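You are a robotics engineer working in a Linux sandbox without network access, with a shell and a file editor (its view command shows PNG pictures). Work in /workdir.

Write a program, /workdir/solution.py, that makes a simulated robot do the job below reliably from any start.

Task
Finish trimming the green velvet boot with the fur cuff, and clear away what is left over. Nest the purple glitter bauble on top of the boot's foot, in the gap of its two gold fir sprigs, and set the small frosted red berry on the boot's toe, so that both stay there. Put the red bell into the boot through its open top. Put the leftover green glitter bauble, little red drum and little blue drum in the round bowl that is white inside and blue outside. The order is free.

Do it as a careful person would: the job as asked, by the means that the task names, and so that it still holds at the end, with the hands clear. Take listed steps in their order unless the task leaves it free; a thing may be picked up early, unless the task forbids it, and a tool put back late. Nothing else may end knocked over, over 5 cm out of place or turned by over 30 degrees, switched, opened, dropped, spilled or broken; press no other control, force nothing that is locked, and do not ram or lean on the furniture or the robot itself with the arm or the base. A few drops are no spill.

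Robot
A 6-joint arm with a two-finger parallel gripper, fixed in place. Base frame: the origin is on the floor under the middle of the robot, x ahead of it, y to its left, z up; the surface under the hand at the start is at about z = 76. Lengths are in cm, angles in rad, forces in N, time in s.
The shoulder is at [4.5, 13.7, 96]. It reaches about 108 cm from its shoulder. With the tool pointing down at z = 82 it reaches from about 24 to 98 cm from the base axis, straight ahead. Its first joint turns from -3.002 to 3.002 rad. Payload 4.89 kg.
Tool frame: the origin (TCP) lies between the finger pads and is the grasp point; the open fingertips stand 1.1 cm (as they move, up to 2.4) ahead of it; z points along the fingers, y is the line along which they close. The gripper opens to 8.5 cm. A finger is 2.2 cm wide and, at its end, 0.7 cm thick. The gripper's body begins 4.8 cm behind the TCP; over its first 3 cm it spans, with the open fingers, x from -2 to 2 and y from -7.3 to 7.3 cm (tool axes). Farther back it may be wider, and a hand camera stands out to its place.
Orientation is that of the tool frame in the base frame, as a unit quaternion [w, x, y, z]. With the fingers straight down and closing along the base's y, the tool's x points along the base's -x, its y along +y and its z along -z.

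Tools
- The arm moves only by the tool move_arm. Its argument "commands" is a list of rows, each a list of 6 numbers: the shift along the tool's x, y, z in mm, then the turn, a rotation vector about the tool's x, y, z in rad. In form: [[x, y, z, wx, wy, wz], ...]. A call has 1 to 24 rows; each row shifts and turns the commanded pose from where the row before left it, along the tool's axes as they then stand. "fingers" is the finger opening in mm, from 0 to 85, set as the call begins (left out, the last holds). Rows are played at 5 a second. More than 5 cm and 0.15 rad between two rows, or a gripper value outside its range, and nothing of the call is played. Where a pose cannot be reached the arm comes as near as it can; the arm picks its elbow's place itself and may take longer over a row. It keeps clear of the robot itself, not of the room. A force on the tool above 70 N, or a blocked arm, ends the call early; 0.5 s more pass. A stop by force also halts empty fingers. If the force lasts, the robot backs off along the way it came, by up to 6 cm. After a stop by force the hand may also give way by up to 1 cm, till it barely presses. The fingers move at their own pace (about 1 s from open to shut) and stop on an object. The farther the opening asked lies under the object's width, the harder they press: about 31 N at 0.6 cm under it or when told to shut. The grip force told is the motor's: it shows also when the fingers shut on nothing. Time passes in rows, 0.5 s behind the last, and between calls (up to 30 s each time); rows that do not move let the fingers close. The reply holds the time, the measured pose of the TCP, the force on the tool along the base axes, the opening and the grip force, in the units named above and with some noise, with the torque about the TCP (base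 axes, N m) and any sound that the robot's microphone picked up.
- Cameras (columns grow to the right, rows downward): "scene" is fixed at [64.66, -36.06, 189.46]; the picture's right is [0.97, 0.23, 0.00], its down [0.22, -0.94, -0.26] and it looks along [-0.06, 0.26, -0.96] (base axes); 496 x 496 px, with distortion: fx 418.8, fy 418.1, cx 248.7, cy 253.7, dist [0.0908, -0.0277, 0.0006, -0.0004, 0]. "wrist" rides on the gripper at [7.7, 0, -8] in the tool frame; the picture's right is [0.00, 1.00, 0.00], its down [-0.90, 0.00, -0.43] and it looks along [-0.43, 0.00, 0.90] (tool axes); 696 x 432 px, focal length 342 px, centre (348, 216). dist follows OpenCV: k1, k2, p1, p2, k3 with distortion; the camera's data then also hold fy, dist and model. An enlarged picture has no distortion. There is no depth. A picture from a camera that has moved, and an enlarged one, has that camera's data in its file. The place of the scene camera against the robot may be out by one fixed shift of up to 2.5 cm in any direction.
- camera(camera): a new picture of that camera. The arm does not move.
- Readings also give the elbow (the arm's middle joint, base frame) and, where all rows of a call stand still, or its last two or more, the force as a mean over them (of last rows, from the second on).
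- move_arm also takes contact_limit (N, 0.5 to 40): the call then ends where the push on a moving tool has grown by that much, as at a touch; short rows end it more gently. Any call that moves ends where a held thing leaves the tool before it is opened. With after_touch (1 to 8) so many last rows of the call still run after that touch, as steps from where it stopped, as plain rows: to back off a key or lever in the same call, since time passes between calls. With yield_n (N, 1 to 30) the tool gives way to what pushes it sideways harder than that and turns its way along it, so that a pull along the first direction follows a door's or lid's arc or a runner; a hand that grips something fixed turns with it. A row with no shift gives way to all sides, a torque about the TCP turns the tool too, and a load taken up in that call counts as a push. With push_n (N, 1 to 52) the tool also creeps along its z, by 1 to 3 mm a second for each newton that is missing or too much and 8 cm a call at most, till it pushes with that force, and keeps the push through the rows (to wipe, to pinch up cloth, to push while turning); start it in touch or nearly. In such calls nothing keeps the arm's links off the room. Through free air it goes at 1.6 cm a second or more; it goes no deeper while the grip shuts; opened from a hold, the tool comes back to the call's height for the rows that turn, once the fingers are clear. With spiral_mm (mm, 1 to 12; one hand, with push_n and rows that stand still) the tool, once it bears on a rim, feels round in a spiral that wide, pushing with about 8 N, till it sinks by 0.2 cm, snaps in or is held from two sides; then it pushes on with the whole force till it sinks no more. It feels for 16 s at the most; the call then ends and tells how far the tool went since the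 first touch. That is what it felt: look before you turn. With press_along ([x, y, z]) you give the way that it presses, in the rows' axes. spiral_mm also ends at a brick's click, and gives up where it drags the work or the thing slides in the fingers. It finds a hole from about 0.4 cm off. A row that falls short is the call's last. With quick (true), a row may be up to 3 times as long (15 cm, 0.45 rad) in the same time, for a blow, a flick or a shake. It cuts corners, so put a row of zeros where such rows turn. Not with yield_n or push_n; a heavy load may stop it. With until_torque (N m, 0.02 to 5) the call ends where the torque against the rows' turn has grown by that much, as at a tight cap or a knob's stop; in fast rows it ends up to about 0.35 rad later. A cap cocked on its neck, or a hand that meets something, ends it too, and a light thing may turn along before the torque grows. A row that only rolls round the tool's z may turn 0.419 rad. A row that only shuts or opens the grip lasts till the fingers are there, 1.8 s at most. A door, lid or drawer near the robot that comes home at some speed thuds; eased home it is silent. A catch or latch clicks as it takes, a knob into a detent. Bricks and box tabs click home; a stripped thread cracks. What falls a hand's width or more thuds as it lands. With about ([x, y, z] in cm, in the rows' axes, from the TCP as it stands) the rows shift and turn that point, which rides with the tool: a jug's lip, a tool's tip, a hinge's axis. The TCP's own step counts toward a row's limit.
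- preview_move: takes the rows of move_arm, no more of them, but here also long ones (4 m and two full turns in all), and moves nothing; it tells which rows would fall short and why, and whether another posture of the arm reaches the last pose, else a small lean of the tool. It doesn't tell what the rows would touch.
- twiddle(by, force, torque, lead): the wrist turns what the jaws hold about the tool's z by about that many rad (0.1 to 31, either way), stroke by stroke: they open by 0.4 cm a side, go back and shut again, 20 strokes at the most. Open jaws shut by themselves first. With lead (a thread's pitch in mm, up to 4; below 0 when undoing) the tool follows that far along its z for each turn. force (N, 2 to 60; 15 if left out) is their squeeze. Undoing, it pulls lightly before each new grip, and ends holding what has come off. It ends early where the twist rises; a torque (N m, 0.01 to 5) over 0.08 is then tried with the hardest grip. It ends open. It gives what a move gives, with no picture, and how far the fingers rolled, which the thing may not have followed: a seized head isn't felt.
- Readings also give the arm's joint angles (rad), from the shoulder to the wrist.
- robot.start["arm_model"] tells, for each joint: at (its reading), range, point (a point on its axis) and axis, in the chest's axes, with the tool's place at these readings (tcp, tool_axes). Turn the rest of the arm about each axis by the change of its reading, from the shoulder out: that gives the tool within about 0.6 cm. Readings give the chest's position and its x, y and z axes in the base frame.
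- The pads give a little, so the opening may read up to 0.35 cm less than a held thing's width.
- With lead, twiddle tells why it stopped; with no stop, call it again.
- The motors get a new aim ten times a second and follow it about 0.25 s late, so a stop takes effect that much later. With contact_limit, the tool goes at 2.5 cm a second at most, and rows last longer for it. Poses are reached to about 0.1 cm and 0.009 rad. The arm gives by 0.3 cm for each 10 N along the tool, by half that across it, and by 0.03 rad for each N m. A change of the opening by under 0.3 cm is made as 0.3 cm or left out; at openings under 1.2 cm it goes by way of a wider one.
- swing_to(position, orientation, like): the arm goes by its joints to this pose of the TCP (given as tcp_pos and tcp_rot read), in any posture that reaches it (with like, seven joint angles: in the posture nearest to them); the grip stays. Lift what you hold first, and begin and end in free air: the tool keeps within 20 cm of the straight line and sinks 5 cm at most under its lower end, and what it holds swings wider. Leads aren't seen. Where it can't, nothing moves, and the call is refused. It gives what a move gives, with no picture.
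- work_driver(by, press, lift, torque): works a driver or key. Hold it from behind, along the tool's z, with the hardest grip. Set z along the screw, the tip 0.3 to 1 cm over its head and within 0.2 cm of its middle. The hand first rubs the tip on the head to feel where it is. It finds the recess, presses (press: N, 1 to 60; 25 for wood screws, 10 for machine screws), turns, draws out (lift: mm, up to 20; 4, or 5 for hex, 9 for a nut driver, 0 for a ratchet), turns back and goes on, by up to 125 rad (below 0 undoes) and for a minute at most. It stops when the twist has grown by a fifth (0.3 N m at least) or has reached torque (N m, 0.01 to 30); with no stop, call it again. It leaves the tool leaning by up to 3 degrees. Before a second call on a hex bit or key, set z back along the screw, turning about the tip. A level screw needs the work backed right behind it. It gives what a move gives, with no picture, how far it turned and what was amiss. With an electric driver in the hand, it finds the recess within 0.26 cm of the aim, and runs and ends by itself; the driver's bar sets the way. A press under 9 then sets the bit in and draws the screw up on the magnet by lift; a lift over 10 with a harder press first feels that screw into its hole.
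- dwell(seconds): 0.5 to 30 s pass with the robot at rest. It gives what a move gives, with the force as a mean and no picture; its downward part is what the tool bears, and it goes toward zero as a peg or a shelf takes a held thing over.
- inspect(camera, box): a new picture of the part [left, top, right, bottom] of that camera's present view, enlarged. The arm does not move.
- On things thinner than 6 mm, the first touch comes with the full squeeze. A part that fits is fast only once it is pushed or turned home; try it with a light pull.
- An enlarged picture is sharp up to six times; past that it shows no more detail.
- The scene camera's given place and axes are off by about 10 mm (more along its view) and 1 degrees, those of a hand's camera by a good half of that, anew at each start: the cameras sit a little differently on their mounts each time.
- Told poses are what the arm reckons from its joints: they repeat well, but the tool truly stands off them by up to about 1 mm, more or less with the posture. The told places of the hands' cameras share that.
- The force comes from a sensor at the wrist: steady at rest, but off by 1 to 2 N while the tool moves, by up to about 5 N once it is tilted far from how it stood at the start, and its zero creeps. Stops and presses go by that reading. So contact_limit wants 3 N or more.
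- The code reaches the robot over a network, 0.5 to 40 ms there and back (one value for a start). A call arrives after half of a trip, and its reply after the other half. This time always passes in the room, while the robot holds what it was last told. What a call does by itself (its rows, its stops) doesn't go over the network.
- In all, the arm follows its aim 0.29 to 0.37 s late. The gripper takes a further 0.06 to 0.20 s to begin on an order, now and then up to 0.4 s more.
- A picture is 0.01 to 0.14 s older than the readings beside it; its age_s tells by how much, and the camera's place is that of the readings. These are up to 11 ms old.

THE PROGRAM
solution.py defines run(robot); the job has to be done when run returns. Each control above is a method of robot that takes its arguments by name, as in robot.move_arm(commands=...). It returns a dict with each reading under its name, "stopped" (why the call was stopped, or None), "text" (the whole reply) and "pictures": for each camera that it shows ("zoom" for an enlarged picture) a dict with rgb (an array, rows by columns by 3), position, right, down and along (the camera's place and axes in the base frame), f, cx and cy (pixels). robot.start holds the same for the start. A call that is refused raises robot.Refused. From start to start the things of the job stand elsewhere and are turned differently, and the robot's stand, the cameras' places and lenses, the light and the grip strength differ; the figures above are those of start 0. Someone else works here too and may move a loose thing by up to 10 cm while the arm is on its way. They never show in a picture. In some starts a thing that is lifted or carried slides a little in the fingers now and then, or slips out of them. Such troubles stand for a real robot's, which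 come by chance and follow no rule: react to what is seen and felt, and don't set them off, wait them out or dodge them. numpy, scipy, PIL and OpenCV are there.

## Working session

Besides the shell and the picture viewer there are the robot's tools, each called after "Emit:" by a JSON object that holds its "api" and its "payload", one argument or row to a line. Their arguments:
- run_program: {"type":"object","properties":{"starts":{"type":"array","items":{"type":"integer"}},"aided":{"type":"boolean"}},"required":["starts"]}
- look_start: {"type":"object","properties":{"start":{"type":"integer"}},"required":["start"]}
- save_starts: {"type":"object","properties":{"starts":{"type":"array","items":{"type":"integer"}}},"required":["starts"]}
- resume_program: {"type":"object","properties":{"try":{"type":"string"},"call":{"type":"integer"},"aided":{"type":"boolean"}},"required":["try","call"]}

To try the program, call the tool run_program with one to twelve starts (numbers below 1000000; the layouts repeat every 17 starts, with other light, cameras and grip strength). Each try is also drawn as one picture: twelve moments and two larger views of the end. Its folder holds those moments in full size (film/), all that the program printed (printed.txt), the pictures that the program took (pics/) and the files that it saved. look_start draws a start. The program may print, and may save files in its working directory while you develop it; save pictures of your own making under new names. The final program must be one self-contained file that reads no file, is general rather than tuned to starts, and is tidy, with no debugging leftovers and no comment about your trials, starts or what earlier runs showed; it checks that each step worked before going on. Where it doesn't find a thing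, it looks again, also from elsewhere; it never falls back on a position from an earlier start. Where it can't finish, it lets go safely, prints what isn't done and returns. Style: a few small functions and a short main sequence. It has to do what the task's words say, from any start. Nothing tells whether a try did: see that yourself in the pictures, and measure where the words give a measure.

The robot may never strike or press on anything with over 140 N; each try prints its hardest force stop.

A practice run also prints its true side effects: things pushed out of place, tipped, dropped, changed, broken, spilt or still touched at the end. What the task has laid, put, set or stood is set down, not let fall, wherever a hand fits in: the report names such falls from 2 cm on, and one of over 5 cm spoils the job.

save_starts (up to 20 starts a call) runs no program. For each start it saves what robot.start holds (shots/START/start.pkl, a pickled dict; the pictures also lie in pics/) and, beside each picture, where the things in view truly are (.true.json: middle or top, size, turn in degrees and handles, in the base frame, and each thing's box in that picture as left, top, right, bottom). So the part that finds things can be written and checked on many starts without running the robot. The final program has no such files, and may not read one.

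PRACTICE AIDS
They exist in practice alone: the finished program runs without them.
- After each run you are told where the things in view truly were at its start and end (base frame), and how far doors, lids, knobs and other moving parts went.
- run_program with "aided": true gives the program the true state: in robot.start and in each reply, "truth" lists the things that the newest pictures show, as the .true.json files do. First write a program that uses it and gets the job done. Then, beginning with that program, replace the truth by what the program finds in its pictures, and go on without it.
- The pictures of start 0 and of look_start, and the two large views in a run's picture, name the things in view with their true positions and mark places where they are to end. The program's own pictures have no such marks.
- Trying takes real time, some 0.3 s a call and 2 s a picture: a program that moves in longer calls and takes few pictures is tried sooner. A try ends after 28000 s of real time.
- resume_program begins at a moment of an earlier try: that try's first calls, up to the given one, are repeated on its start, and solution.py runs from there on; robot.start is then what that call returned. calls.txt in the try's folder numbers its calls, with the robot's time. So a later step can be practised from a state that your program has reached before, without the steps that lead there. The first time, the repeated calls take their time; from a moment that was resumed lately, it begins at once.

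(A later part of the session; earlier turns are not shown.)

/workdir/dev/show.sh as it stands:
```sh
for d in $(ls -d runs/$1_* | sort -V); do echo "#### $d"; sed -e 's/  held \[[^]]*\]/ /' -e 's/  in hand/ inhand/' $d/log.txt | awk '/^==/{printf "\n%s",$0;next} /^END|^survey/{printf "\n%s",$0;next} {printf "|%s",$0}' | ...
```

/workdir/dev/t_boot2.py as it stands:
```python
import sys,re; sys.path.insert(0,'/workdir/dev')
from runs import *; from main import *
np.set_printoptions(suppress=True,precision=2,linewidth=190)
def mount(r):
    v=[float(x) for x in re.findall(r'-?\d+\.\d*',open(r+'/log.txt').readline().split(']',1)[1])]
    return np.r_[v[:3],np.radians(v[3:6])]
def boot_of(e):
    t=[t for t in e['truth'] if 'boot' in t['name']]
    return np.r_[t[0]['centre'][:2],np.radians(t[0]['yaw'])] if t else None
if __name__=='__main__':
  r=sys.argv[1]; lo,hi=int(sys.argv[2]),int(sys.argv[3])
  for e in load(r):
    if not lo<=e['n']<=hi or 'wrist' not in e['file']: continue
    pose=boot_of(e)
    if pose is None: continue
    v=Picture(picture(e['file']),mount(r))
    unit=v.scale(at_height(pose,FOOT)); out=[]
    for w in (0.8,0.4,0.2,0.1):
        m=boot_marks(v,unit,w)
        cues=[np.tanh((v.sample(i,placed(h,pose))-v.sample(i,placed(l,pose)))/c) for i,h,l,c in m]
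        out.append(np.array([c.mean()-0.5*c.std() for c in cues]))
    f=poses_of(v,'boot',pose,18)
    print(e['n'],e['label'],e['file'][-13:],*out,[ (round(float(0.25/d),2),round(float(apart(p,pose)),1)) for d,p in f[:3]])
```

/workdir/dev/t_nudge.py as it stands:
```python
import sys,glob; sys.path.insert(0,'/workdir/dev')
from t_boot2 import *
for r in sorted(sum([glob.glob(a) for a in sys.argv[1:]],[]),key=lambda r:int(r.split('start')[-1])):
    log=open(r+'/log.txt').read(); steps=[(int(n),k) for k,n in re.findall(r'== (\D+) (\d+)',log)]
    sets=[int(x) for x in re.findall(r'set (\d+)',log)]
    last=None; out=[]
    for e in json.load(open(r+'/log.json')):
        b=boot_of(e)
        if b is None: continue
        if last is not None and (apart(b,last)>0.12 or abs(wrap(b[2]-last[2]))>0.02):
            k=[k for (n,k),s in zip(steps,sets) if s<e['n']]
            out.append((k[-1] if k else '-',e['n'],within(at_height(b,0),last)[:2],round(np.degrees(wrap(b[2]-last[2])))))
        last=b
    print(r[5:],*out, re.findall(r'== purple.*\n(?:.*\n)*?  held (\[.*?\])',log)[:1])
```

Emit:
{"api": "run_program", "payload": {
  "starts": [44,46,37,51,55,59],
  "aided": true
}}

```text
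start 44: the program ran to its end; ended at 265 s after 235 calls; force stops 0; side effects: none; picture: runs/015_start44/film.png
truly, at the start (base frame, cm): glitter bauble middle [28.3, -27.6, 77.5], turned -38.0 degrees; gap between the sprigs top [62.5, -48.0, 82.0], turned 51.0 degrees; frosted craft berry middle [31.6, -66.7, 76.8], turned 176.0 degrees; boot toe top [64.8, -46.1, 82.0], turned 51.0 degrees; bell ornament middle [55.0, -74.4, 77.7], turned 118.0 degrees; velvet boot ornament middle [60.0, -51.3, 82.6], turned 51.0 degrees; drum ornament middle [66.8, -30.5, 77.3], turned -169.0 degrees; cereal bowl middle [11.5, -48.8, 78.7], turned -158.0 degrees; drum ornament middle [38.4, -53.7, 77.3], turned -33.0 degrees; glitter bauble middle [32.2, -32.2, 77.5], turned -159.0 degrees; hot glue stick middle [27.6, -78.1, 83.4], turned -34.0 degrees; gold fir sprig middle [59.0, -46.8, 83.6], turned 51.0 degrees
truly, at the end (base frame, cm): glitter bauble middle [62.5, -47.7, 83.5], turned -157.0 degrees; gap between the sprigs top [62.5, -48.1, 82.0], turned 51.0 degrees; frosted craft berry middle [65.7, -45.4, 82.8], turned 32.0 degrees; boot toe top [64.8, -46.1, 82.0], turned 51.0 degrees; bell ornament middle [58.4, -56.2, 78.2], turned 135.0 degrees; velvet boot ornament middle [60.1, -51.4, 82.6], turned 51.0 degrees; drum ornament middle [10.6, -49.7, 78.1], turned 120.0 degrees; cereal bowl middle [11.5, -48.6, 78.7], turned -158.0 degrees; drum ornament middle [13.1, -47.9, 78.1], turned -47.0 degrees; glitter bauble middle [9.8, -46.7, 78.5], turned 155.0 degrees; gold fir sprig middle [66.4, -50.4, 83.4], turned 51.0 degrees; gold fir sprig middle [59.0, -46.9, 83.6], turned 51.0 degrees; velvet offcut middle [79.8, -34.8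, 76.1], its own corners [[71.7, -40.9, 76.1], [86.5, -41.8, 76.1], [87.7, -29.2, 76.1], [72.9, -28.2, 76.2]], 100% lying open; drums drawer middle [101.7, -50.6, 86.8], slid to 0.0 (shut 0.0, open 11.5); wooden star middle [43.2, -72.0, 76.5], turned 157.0 degrees; baubles drawer middle [101.7, -50.6, 79.2], slid to 0.0 (shut 0.0, open 11.5)
truly, parts that move: glue gun switch turns from -12 (shut) to 12 (open) degrees: 12 at the start, 12 to 12 on the way, 12 at the end; glue gun trigger turns from 0 (shut) to 20 (open) degrees: -0 at the start, -0 to -0 on the way, -0 at the end; glue gun stand turns from 55 (shut) to 0 (open) degrees: -0 at the start, -0 to -0 on the way, -0 at the end; drums drawer slides from 0 (shut) to 115 (open) mm: 0 at the start, 0 to 0 on the way, 0 at the end; fill light switch turns from -12 (shut) to 12 (open) degrees: 12 at the start, 12 to 12 on the way, 12 at the end; baubles drawer slides from 0 (shut) to 115 (open) mm: 0 at the start, 0 to 0 on the way, 0 at the end
Done: the boot is trimmed and the leftovers are in the bowl.

start 46: the program ran to its end; ended at 264 s after 229 calls; force stops 0; side effects: none; picture: runs/015_start46/film.png
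truly, at the start (base frame, cm): glitter bauble middle [33.9, -20.3, 77.5], turned 69.0 degrees; gap between the sprigs top [68.0, -49.3, 82.0], turned 147.0 degrees; frosted craft berry middle [56.4, -47.0, 76.8], turned -137.0 degrees; boot toe top [65.9, -47.2, 82.0], turned 147.0 degrees; bell ornament middle [59.1, -79.5, 77.7], turned 105.0 degrees; velvet boot ornament middle [71.6, -51.4, 82.6], turned 147.0 degrees; drum ornament middle [38.4, -45.7, 77.3], turned -25.0 degrees; cereal bowl middle [15.1, -42.4, 78.7], turned -76.0 degrees; drum ornament middle [43.3, -41.6, 77.3], turned -53.0 degrees; glitter bauble middle [38.9, -16.1, 77.5], turned 125.0 degrees
truly, at the end (base frame, cm): glitter bauble middle [67.5, -49.6, 83.5], turned -54.0 degrees; gap between the sprigs top [68.0, -49.3, 82.0], turned 147.0 degrees; frosted craft berry middle [65.1, -46.9, 82.8], turned 157.0 degrees; boot toe top [65.9, -47.2, 82.0], turned 147.0 degrees; bell ornament middle [74.3, -55.6, 78.2], turned 64.0 degrees; velvet boot ornament middle [71.6, -51.4, 82.6], turned 147.0 degrees; drum ornament middle [14.0, -43.8, 78.1], turned -51.0 degrees; cereal bowl middle [14.8, -42.4, 78.7], turned -77.0 degrees; drum ornament middle [16.2, -41.7, 78.1], turned -45.0 degrees; glitter bauble middle [12.8, -40.9, 78.5], turned 143.0 degrees; gold fir sprig middle [67.2, -52.8, 83.6], turned 147.0 degrees; gold fir sprig middle [70.0, -45.2, 83.4], turned 147.0 degrees; velvet offcut middle [79.8, -34.8, 76.1], its own corners [[71.7, -40.9, 76.1], [86.5, -41.8, 76.1], [87.7, -29.1, 76.1], [72.9, -28.2, 76.2]], 100% lying open; drums drawer middle [101.7, -50.6, 86.8], slid to 0.0 (shut 0.0, open 11.5); wooden star middle [43.2, -72.0, 76.5], turned 157.0 degrees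; fill light switch middle [74.4, -85.8, 78.8], turned to 12.0 degrees (shut -12.0, open 12.0)
truly, parts that move: glue gun switch turns from -12 (shut) to 12 (open) degrees: 12 at the start, 12 to 12 on the way, 12 at the end; glue gun trigger turns from 0 (shut) to 20 (open) degrees: -0 at the start, -0 to -0 on the way, -0 at the end; glue gun stand turns from 55 (shut) to 0 (open) degrees: -0 at the start, -0 to -0 on the way, -0 at the end; drums drawer slides from 0 (shut) to 115 (open) mm: 0 at the start, 0 to 0 on the way, 0 at the end; baubles drawer slides from 0 (shut) to 115 (open) mm: 0 at the start, 0 to 0 on the way, 0 at the end; fill light switch turns from -12 (shut) to 12 (open) degrees: 12 at the start, 12 to 12 on the way, 12 at the end
Done: the boot is trimmed and the leftovers are in the bowl.

start 37: the program ran to its end; ended at 282 s after 232 calls; force stops 0; side effects: none; picture: runs/015_start37/film.png
truly, at the start (base frame, cm): glitter bauble middle [44.6, 4.4, 77.5], turned -30.0 degrees; gap between the sprigs top [90.0, 9.3, 82.0], turned 74.0 degrees; frosted craft berry middle [74.5, -6.5, 76.8], turned -143.0 degrees; boot toe top [91.4, 11.9, 82.0], turned 74.0 degrees; bell ornament middle [100.1, -28.7, 77.7], turned -20.0 degrees; velvet boot ornament middle [89.1, 5.3, 82.6], turned 74.0 degrees; drum ornament middle [71.5, 8.3, 77.3], turned 74.0 degrees; cereal bowl middle [44.2, -43.8, 78.7], turned 1.0 degrees; drum ornament middle [55.8, 4.4, 77.3], turned -90.0 degrees; glitter bauble middle [44.4, -3.3, 77.5], turned 109.0 degrees
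truly, at the end (base frame, cm): glitter bauble middle [89.5, 9.6, 83.5], turned -126.0 degrees; gap between the sprigs top [90.0, 9.3, 82.0], turned 74.0 degrees; frosted craft berry middle [91.5, 12.7, 82.8], turned 86.0 degrees; boot toe top [91.4, 11.9, 82.0], turned 74.0 degrees; bell ornament middle [88.9, -1.3, 77.4], turned 99.0 degrees; velvet boot ornament middle [89.1, 5.3, 82.6], turned 74.0 degrees; drum ornament middle [44.0, -45.0, 78.1], turned 12.0 degrees; cereal bowl middle [44.3, -43.4, 78.7], turned -1.0 degrees; drum ornament middle [43.4, -42.0, 78.1], turned -177.0 degrees; glitter bauble middle [46.5, -42.6, 78.5], turned 17.0 degrees; gold fir sprig middle [94.5, 8.6, 83.4], turned 74.0 degrees; gold fir sprig middle [86.4, 9.0, 83.6], turned 74.0 degrees; fill light switch middle [108.3, -8.1, 78.8], turned to 12.0 degrees (shut -12.0, open 12.0); baubles drawer middle [102.7, 36.1, 79.2], slid to 0.0 (shut 0.0, open 11.5); velvet offcut middle [76.1, 31.8, 76.1], its own corners [[74.6, 21.7, 76.1], [85.7, 31.6, 76.1], [77.7, 41.4, 76.1], [66.5, 31.6, 76.2]], 100% lying open; wooden star middle [76.5, -20.4, 76.5], turned -158.0 degrees
truly, parts that move: glue gun stand turns from 55 (shut) to 0 (open) degrees: -0 at the start, -0 to -0 on the way, -0 at the end; glue gun switch turns from -12 (shut) to 12 (open) degrees: 12 at the start, 12 to 12 on the way, 12 at the end; fill light switch turns from -12 (shut) to 12 (open) degrees: 12 at the start, 12 to 12 on the way, 12 at the end; baubles drawer slides from 0 (shut) to 115 (open) mm: 0 at the start, 0 to 0 on the way, 0 at the end
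Done: the boot is trimmed and the leftovers are in the bowl.

start 51: the program ran to its end; ended at 287 s after 259 calls; force stops 0; side effects: none; picture: runs/015_start51/film.png
truly, at the start (base frame, cm): glitter bauble middle [30.8, 10.4, 77.5], turned 106.0 degrees; gap between the sprigs top [91.7, 4.7, 82.0], turned -52.0 degrees; frosted craft berry middle [66.1, 1.8, 76.8], turned 12.0 degrees; boot toe top [93.0, 2.0, 82.0], turned -52.0 degrees; bell ornament middle [101.4, -33.7, 77.7], turned -77.0 degrees; velvet boot ornament middle [89.0, 7.8, 82.6], turned -52.0 degrees; drum ornament middle [65.3, 18.0, 77.3], turned 150.0 degrees; cereal bowl middle [32.4, -17.3, 78.7], turned -170.0 degrees; drum ornament middle [51.6, 1.5, 77.3], turned 112.0 degrees; glitter bauble middle [40.8, 15.7, 77.5], turned 103.0 degrees
truly, at the end (base frame, cm): glitter bauble middle [92.2, 4.8, 83.5], turned 109.0 degrees; gap between the sprigs top [91.7, 4.7, 82.0], turned -52.0 degrees; frosted craft berry middle [93.8, 1.3, 82.8], turned -31.0 degrees; boot toe top [93.1, 2.0, 82.0], turned -52.0 degrees; bell ornament middle [87.7, 11.3, 77.9], turned 176.0 degrees; velvet boot ornament middle [89.0, 7.8, 82.6], turned -52.0 degrees; drum ornament middle [34.2, -17.1, 78.1], turned 127.0 degrees; cereal bowl middle [32.5, -17.1, 78.7], turned -171.0 degrees; drum ornament middle [31.0, -18.1, 78.1], turned 91.0 degrees; glitter bauble middle [31.5, -14.9, 78.5], turned 137.0 degrees; gold fir sprig middle [93.6, 7.8, 83.6], turned -52.0 degrees; gold fir sprig middle [88.5, 1.5, 83.4], turned -52.0 degrees; fill light switch middle [108.3, -8.1, 78.8], turned to 12.0 degrees (shut -12.0, open 12.0); drums drawer middle [102.7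, 36.1, 86.8], slid to 0.0 (shut 0.0, open 11.5); baubles drawer middle [102.7, 36.1, 79.2], slid to 0.0 (shut 0.0, open 11.5); velvet offcut middle [76.1, 31.8, 76.1], its own corners [[74.6, 21.7, 76.1], [85.7, 31.6, 76.1], [77.7, 41.4, 76.1], [66.5, 31.6, 76.2]], 100% lying open
truly, parts that move: glue gun trigger turns from 0 (shut) to 20 (open) degrees: -0 at the start, -0 to -0 on the way, -0 at the end; fill light switch turns from -12 (shut) to 12 (open) degrees: 12 at the start, 12 to 12 on the way, 12 at the end; drums drawer slides from 0 (shut) to 115 (open) mm: 0 at the start, 0 to 0 on the way, 0 at the end; glue gun stand turns from 55 (shut) to 0 (open) degrees: -0 at the start, -0 to -0 on the way, -0 at the end; baubles drawer slides from 0 (shut) to 115 (open) mm: 0 at the start, 0 to 0 on the way, 0 at the end; glue gun switch turns from -12 (shut) to 12 (open) degrees: 12 at the start, 12 to 12 on the way, 12 at the end
Done: the boot is trimmed and the leftovers are in the bowl.

start 55: the program ran to its end; ended at 271 s after 251 calls; force stops 0; side effects: none; picture: runs/015_start55/film.png
truly, at the start (base frame, cm): glitter bauble middle [31.1, 2.3, 77.5], turned -21.0 degrees; gap between the sprigs top [82.0, 2.6, 82.0], turned -154.0 degrees; frosted craft berry middle [57.6, 13.3, 76.8], turned -126.0 degrees; boot toe top [79.1, 1.8, 82.0], turned -154.0 degrees; bell ornament middle [67.8, -8.3, 77.7], turned -14.0 degrees; velvet boot ornament middle [85.6, 4.6, 82.6], turned -154.0 degrees; drum ornament middle [61.6, 8.1, 77.3], turned 156.0 degrees; cereal bowl middle [34.0, -26.4, 78.7], turned -63.0 degrees; drum ornament middle [54.5, 2.1, 77.3], turned 112.0 degrees; glitter bauble middle [45.2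, -3.9, 77.5], turned 70.0 degrees
truly, at the end (base frame, cm): glitter bauble middle [82.1, 1.9, 83.5], turned -6.0 degrees; gap between the sprigs top [82.1, 2.4, 82.0], turned -153.0 degrees; frosted craft berry middle [78.1, 1.1, 82.8], turned -143.0 degrees; boot toe top [79.2, 1.6, 82.0], turned -153.0 degrees; bell ornament middle [90.8, 4.8, 77.3], turned 111.0 degrees; velvet boot ornament middle [85.6, 4.4, 82.6], turned -153.0 degrees; cereal bowl middle [34.0, -26.0, 78.7], turned -63.0 degrees; gold fir sprig middle [84.7, -0.1, 83.6], turned -153.0 degrees; gold fir sprig middle [79.5, 6.1, 83.4], turned -153.0 degrees; wooden star middle [76.5, -15.4, 76.5], turned -158.0 degrees; fill light switch middle [108.3, -3.1, 78.8], turned to 12.0 degrees (shut -12.0, open 12.0); wooden star middle [72.2, -19.4, 76.5], turned -170.0 degrees; glue gun feed collar middle [72.1, -30.2, 82.2], slid to -0.0 (shut 0.0, open 0.4); hot glue stick middle [69.7, -30.7, 83.4], turned 11.0 degrees; glue gun stand middle [76.9, -29.3, 76.7], turned to -0.0 degrees (shut 55.0, open 0.0); glue gun middle [70.8, -30.5, 80.0], turned 11.0 degrees
truly, parts that move: glue gun trigger turns from 0 (shut) to 20 (open) degrees: -0 at the start, -0 to -0 on the way, -0 at the end; glue gun switch turns from -12 (shut) to 12 (open) degrees: 12 at the start, 12 to 12 on the way, 12 at the end; fill light switch turns from -12 (shut) to 12 (open) degrees: 12 at the start, 12 to 12 on the way, 12 at the end; glue gun feed collar slides from 0 (shut) to 4 (open) mm: -0 at the start, -0 to -0 on the way, -0 at the end; glue gun stand turns from 55 (shut) to 0 (open) degrees: -0 at the start, -0 to -0 on the way, -0 at the end
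Done: the boot is trimmed and the leftovers are in the bowl.

start 59: the program ran to its end; ended at 280 s after 238 calls; force stops 0; side effects: none; picture: runs/015_start59/film.png
truly, at the start (base frame, cm): glitter bauble middle [28.4, 27.9, 77.5], turned -176.0 degrees; gap between the sprigs top [92.8, 33.9, 82.0], turned -83.0 degrees; frosted craft berry middle [61.6, -3.7, 76.8], turned 95.0 degrees; boot toe top [92.5, 30.9, 82.0], turned -83.0 degrees; bell ornament middle [99.6, 6.8, 77.7], turned 75.0 degrees; velvet boot ornament middle [92.1, 37.9, 82.6], turned -83.0 degrees; drum ornament middle [70.6, 43.2, 77.3], turned 57.0 degrees; cereal bowl middle [44.8, 1.9, 78.7], turned 153.0 degrees; drum ornament middle [60.4, 20.5, 77.3], turned 120.0 degrees; glitter bauble middle [47.2, 49.9, 77.5], turned -26.0 degrees
truly, at the end (base frame, cm): glitter bauble middle [93.4, 33.4, 83.5], turned 66.0 degrees; gap between the sprigs top [92.8, 33.9, 82.0], turned -83.0 degrees; frosted craft berry middle [92.6, 30.1, 82.8], turned -113.0 degrees; boot toe top [92.5, 30.9, 82.0], turned -83.0 degrees; bell ornament middle [90.1, 44.4, 77.4], turned -38.0 degrees; velvet boot ornament middle [92.1, 37.9, 82.6], turned -83.0 degrees; drum ornament middle [45.1, 0.3, 78.1], turned 16.0 degrees; cereal bowl middle [44.7, 2.0, 78.7], turned 151.0 degrees; drum ornament middle [44.7, 3.8, 78.1], turned 13.0 degrees; glitter bauble middle [42.7, 2.2, 78.3], turned -6.0 degrees; gold fir sprig middle [88.4, 32.7, 83.4], turned -83.0 degrees; gold fir sprig middle [96.0, 35.6, 83.6], turned -83.0 degrees; drums drawer middle [102.7, 61.1, 86.8], slid to 0.0 (shut 0.0, open 11.5); velvet offcut middle [76.1, 56.8, 76.1], its own corners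 [[74.6, 46.7, 76.1], [85.7, 56.6, 76.1], [77.7, 66.4, 76.1], [66.5, 56.6, 76.2]], 100% lying open; fill light switch middle [108.3, 16.9, 78.8], turned to 12.0 degrees (shut -12.0, open 12.0); baubles drawer middle [102.7, 61.1, 79.2], slid to 0.0 (shut 0.0, open 11.5)
truly, parts that move: glue gun stand turns from 55 (shut) to 0 (open) degrees: -0 at the start, -0 to -0 on the way, -0 at the end; fill light switch turns from -12 (shut) to 12 (open) degrees: 12 at the start, 12 to 12 on the way, 12 at the end; drums drawer slides from 0 (shut) to 115 (open) mm: 0 at the start, 0 to 0 on the way, 0 at the end; baubles drawer slides from 0 (shut) to 115 (open) mm: 0 at the start, 0 to 0 on the way, 0 at the end; glue gun switch turns from -12 (shut) to 12 (open) degrees: 12 at the start, 12 to 12 on the way, 12 at the end; glue gun trigger turns from 0 (shut) to 20 (open) degrees: -0 at the start, -0 to -0 on the way, -0 at the end
Done: the boot is trimmed and the leftovers are in the bowl.
```

```bash
cd /workdir && sh dev/show.sh 015 260; python3 dev/t_nudge.py 'runs/015_*'
```

```text
#### runs/015_start37

survey [] [-0.11 0.19 1.02] [-0.02 -0.83 0.44]
== bell 24 28.8| w 3.82 3.82 20.5 lean 0.32 gap 7.12| set 42 lean 0.0 gap 0.66 z 90.7 height -0.89
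== red drum 55 70.3| w 2.16 2.16 20.7 lean 0.01 gap 6.76| set 76 lean 0.0 gap 0.78 z 79.6 height 0.04
== blue drum 87 103.5| w 2.16 2.16 20.7 lean 0.0 gap 6.45| set 107 lean 0.0 gap 0.78 z 79.6 height 0.01
== green bauble 118 140.0| w 2.95 2.95 21.0 lean 0.01 gap 4.86| set 138 lean 0.0 gap 0.04 z 80.2 height 0.14
== berry 149 177.0| w 1.66 1.66 21.0 lean 0.01 gap 2.7| set 168 lean 0.0 gap 1.47 z 84.6 height -0.01| done berry True [ 7.55 -0.37] 178
== purple bauble 178 220.4| w 2.95 2.95 21.3 lean 0.0 gap 9.0| inhand [-0.04 -0. 1.65] [-0.06 0.03 1.75]| set 197 lean 0.24 gap 0.61 z 85.1 height 0.11| done purple bauble True [4.66 0.68] 207| done berry True [ 7.55 -0.41] 228| done purple bauble True [4.65 0
END [('glitter baub', [4.2, 0.8, 83.5]), ('frosted craf', [7.8, -0.3, 82.8]), ('bell ornamen', [-6.4, -1.6, 77.4]), ('gold fir spr', [4.7, -4.3, 83.4]), ('gold fir spr', [2.8, 3.6, 83.6])]

#### runs/015_start44

survey [] [0.24 0.23 0.1 ] [-0.06 0.17 -0.03]
== bell 23 25.6| w 3.81 3.81 24.2 lean 0.08 gap 4.68| set 41 lean 0.0 gap 0.39 z 89.0 height -0.99
== red drum 54 67.7| w 2.15 2.15 24.7 lean 0.0 gap 7.7| set 74 lean 0.0 gap 0.76 z 79.6 height -0.03
== blue drum 85 102.5| w 2.15 2.15 24.5 lean 0.0 gap 6.38| set 105 lean 0.0 gap 0.66 z 79.6 height 0.01
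== green bauble 116 133.8| w 2.96 2.96 25.3 lean 0.0 gap 1.52| recheck bowl 136| set 144 lean 0.0 gap 0.05 z 80.2 height 0.32
== berry 155 169.5| w 1.63 1.63 24.3 lean 0.0 gap 2.21| set 173 lean 0.0 gap 1.44 z 84.6 height -0.07| done berry True [ 7.75 -0.5 ] 183
== purple bauble 183 207.0| w 2.96 2.96 25.1 lean 0.0 gap 9.0| inhand [-0. 0. 1.85] [ 0.09 -0.01 1.76]| set 202 lean 0.4 gap 0.84 z 85.2 height -0.21| done purple bauble True [4.62 0.28] 212| done berry True [ 7.78 -0.48] 231| done purple bauble True [4.64 0.2
END [('glitter baub', [4.4, 0.5, 83.5]), ('frosted craf', [8.2, -0.6, 82.8]), ('bell ornamen', [-4.8, -1.7, 78.2]), ('gold fir spr', [4.7, -4.3, 83.4]), ('gold fir spr', [2.8, 3.7, 83.6])]

#### runs/015_start46

survey [] [-0.02 -0.29 0.98] [-0.61 -0.04 -0.15]
== bell 23 27.1| w 3.8 3.8 26.9 lean 0.24 gap 9.0| set 41 lean 0.0 gap 0.37 z 88.9 height -0.92
== red drum 54 68.1| w 2.16 2.16 26.8 lean 0.0 gap 4.13| set 74 lean 0.0 gap 0.77 z 79.6 height 0.02
== blue drum 85 101.0| w 2.16 2.16 27.5 lean 0.0 gap 8.72| TEXT 98 would fall short: row 3, 4 (row 3: the arm would meet the robot's body; short by 1.1 cm and 0.035 rad; no clear posture reaches the last pose from here; it does| TEXT 99 would fall short: row 3
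== green bauble 118 134.3| w 2.96 2.96 27.1 lean 0.08 gap 0.93| set 138 lean 0.08 gap 0.08 z 80.2 height 0.05
== berry 149 170.1| w 1.64 1.64 27.1 lean 0.0 gap 1.7| set 167 lean 0.0 gap 1.47 z 84.6 height -0.23| done berry True [ 7.47 -0.2 ] 177
== purple bauble 177 207.0| w 2.96 2.96 26.5 lean 0.0 gap 9.0| inhand [ 0.01 -0. 1.64] [-0.01 0.01 1.73]| set 196 lean 0.24 gap 0.56 z 85.1 height 0.08| done purple bauble True [4.69 0.55] 206| done berry True [ 7.52 -0.31] 225| done purple bauble True [4.71 0
END [('glitter baub', [4.4, 0.7, 83.5]), ('frosted craf', [7.9, -0.2, 82.8]), ('bell ornamen', [-4.6, 2.1, 78.2]), ('gold fir spr', [2.9, 3.6, 83.6]), ('gold fir spr', [4.7, -4.3, 83.4])]

#### runs/015_start51

survey [] [-0.11 0.09 0.42] [-0.18 0.3 0.33]
== bell 29 27.9| find bell [101.06 -33.12 77.95] err 0.67 0 calls 29 37| w 3.72 3.72 29.1 lean 0.48 gap 9.0| set 51 lean 0.0 gap 0.97 z 91.3 height -1.05
== red drum 64 71.1| find red drum [65.22 17.91 77.25] err 0.13 0 calls 64 72| w 2.16 2.16 29.2 lean 0.01 gap 8.45| set 88 lean 0.0 gap 0.76 z 79.6 height 0.32
== blue drum 99 106.0| find blue drum [51.59 1.46 77.25] err 0.04 0 calls 99 108| w 2.21 2.21 28.1 lean 0.0 gap 8.0| set 124 lean 0.0 gap 0.74 z 79.6 height 0.0
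== green bauble 135 142.9| find green bauble [40.82 15.39 77.5 ] err 0.31 0 calls 135 143| w 2.97 2.97 28.7 lean 0.0 gap 3.98| set 159 lean 0.0 gap 0.05 z 80.2 height 0.37
== berry 170 180.9| find berry [65.73 1.64 76.8 ] err 0.4 0 calls 170 178| w 1.65 1.65 28.6 lean 0.0 gap 9.0| set 192 lean 0.0 gap 1.7 z 84.6 height -0.05| done berry True [ 7.64 -0.34] 202
== purple bauble 202 221.3| find purple bauble [30.85 10.11 77.5 ] err 0.29 0 calls 202 210| w 2.97 2.97 28.8 lean 0.08 gap 7.29| inhand [0.11 0. 1.66] [0.06 0.03 1.63]| set 226 lean 0.0 gap 0.44 z 85.2 height 0.01| done purple bauble True [4.68 0.54] 236| don
END [('glitter baub', [4.3, 0.7, 83.5]), ('frosted craf', [8.1, -0.2, 82.8]), ('bell ornamen', [-3.6, 1.1, 77.9]), ('gold fir spr', [2.8, 3.6, 83.6]), ('gold fir spr', [4.7, -4.3, 83.4])]

#### runs/015_start55

survey [] [ 0.55 -0.22 0.56] [ 0.41 0.06 -0.04]
== bell 26 26.4| w 3.8 3.8 40.3 lean 0.0 gap 6.38| set 44 lean 0.0 gap 0.4 z 89.1 height -0.98
== red drum 57 63.7| find red drum [61.61 8.07 77.25] err 0.03 0 calls 57 65| w 2.16 2.16 41.9 lean 0.0 gap 0.73| set 81 lean 0.0 gap 0.76 z 79.6 height 0.04
== blue drum 92 99.1| find blue drum [54.47 2.07 77.25] err 0.04 0 calls 92 100| w 2.16 2.16 41.9 lean 0.01 gap 6.58| set 116 lean 0.0 gap 0.76 z 79.6 height -0.05
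== green bauble 127 135.1| find green bauble [45.04 -4.18 77.5 ] err 0.32 0 calls 127 135| w 2.96 2.96 41.9 lean 0.0 gap 6.72| set 151 lean 0.08 gap 0.09 z 80.2 height 0.01
== berry 162 170.4| find berry [57.79 13.59 76.8 ] err 0.35 0 calls 162 171| w 1.64 1.6 41.7 lean 0.01 gap 9.0| set 185 lean 0.0 gap 1.47 z 84.6 height -0.29| done berry True [ 7.78 -0.54] 195
== purple bauble 195 211.5| find purple bauble [30.72 2.43 77.5 ] err 0.4 0 calls 195 203| w 2.96 2.96 41.6 lean 0.16 gap 9.0| inhand [-0.18 0. 1.8 ] [-0.14 0.07 1.65]| set 218 lean 0.32 gap 0.78 z 85.2 height -0.49| done purple bauble True [4.56 0.43] 228| do
END [('glitter baub', [4.3, 0.6, 83.5]), ('frosted craf', [8.2, -0.5, 82.8]), ('bell ornamen', [-4.8, 2.0, 77.3]), ('gold fir spr', [2.8, 3.6, 83.6]), ('gold fir spr', [4.7, -4.3, 83.4])]

#### runs/015_start59

survey [] [ 0.15 0.2 -0.15] [-0.19 -0.16 -0.22]
== bell 24 25.1| w 3.8 3.8 31.9 lean 0.16 gap 9.0| set 42 lean 0.32 gap 0.5 z 90.6 height -1.09
== red drum 55 66.9| w 2.15 2.15 32.9 lean 0.01 gap 6.65| set 75 lean 0.0 gap 0.77 z 79.6 height 0.08
== blue drum 86 100.0| w 2.15 2.15 33.1 lean 0.01 gap 4.67| set 106 lean 0.0 gap 0.68 z 79.6 height 0.08
== green bauble 117 136.1| w 2.95 2.95 32.5 lean 0.0 gap 9.0| recheck bowl 137| recheck bowl 145| set 145 lean 0.08 gap 0.08 z 80.2 height 0.21
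== berry 156 177.8| w 1.65 1.65 32.5 lean 0.0 gap 2.25| set 175 lean 0.16 gap 1.66 z 84.6 height 0.03| done berry True [ 7.51 -0.33] 185
== purple bauble 185 224.0| TEXT 186 would fall short: row 5, 6 (row 5: the arm would meet the robot's body; short by 1.4 cm and 0.0 rad; no clear posture reaches the last pose from here; it does w| w 3.0 3.0 32.7 lean 0.08 gap 9.0| inhand [-0.28 -0. 1.99] [-0
END [('glitter baub', [4.6, 0.7, 83.5]), ('frosted craf', [7.8, -0.5, 82.8]), ('bell ornamen', [-6.7, -1.2, 77.4]), ('gold fir spr', [4.7, -4.3, 83.4]), ('gold fir spr', [2.8, 3.6, 83.6])]

015_start37 ['[0.  0.  1.7]']
015_start44 ('purple bauble', 211, array([-0.01, -0.14]), 0) ['[0.  0.  1.7]']
015_start46 ['[0.  0.  1.7]']
015_start51 ['[-0.   0.   1.7]']
015_start55 ('purple bauble', 227, array([0.09, 0.18]), 1) ['[ 0.  -0.   1.7]']
015_start59 ['[ 0.  -0.   1.7]']
```

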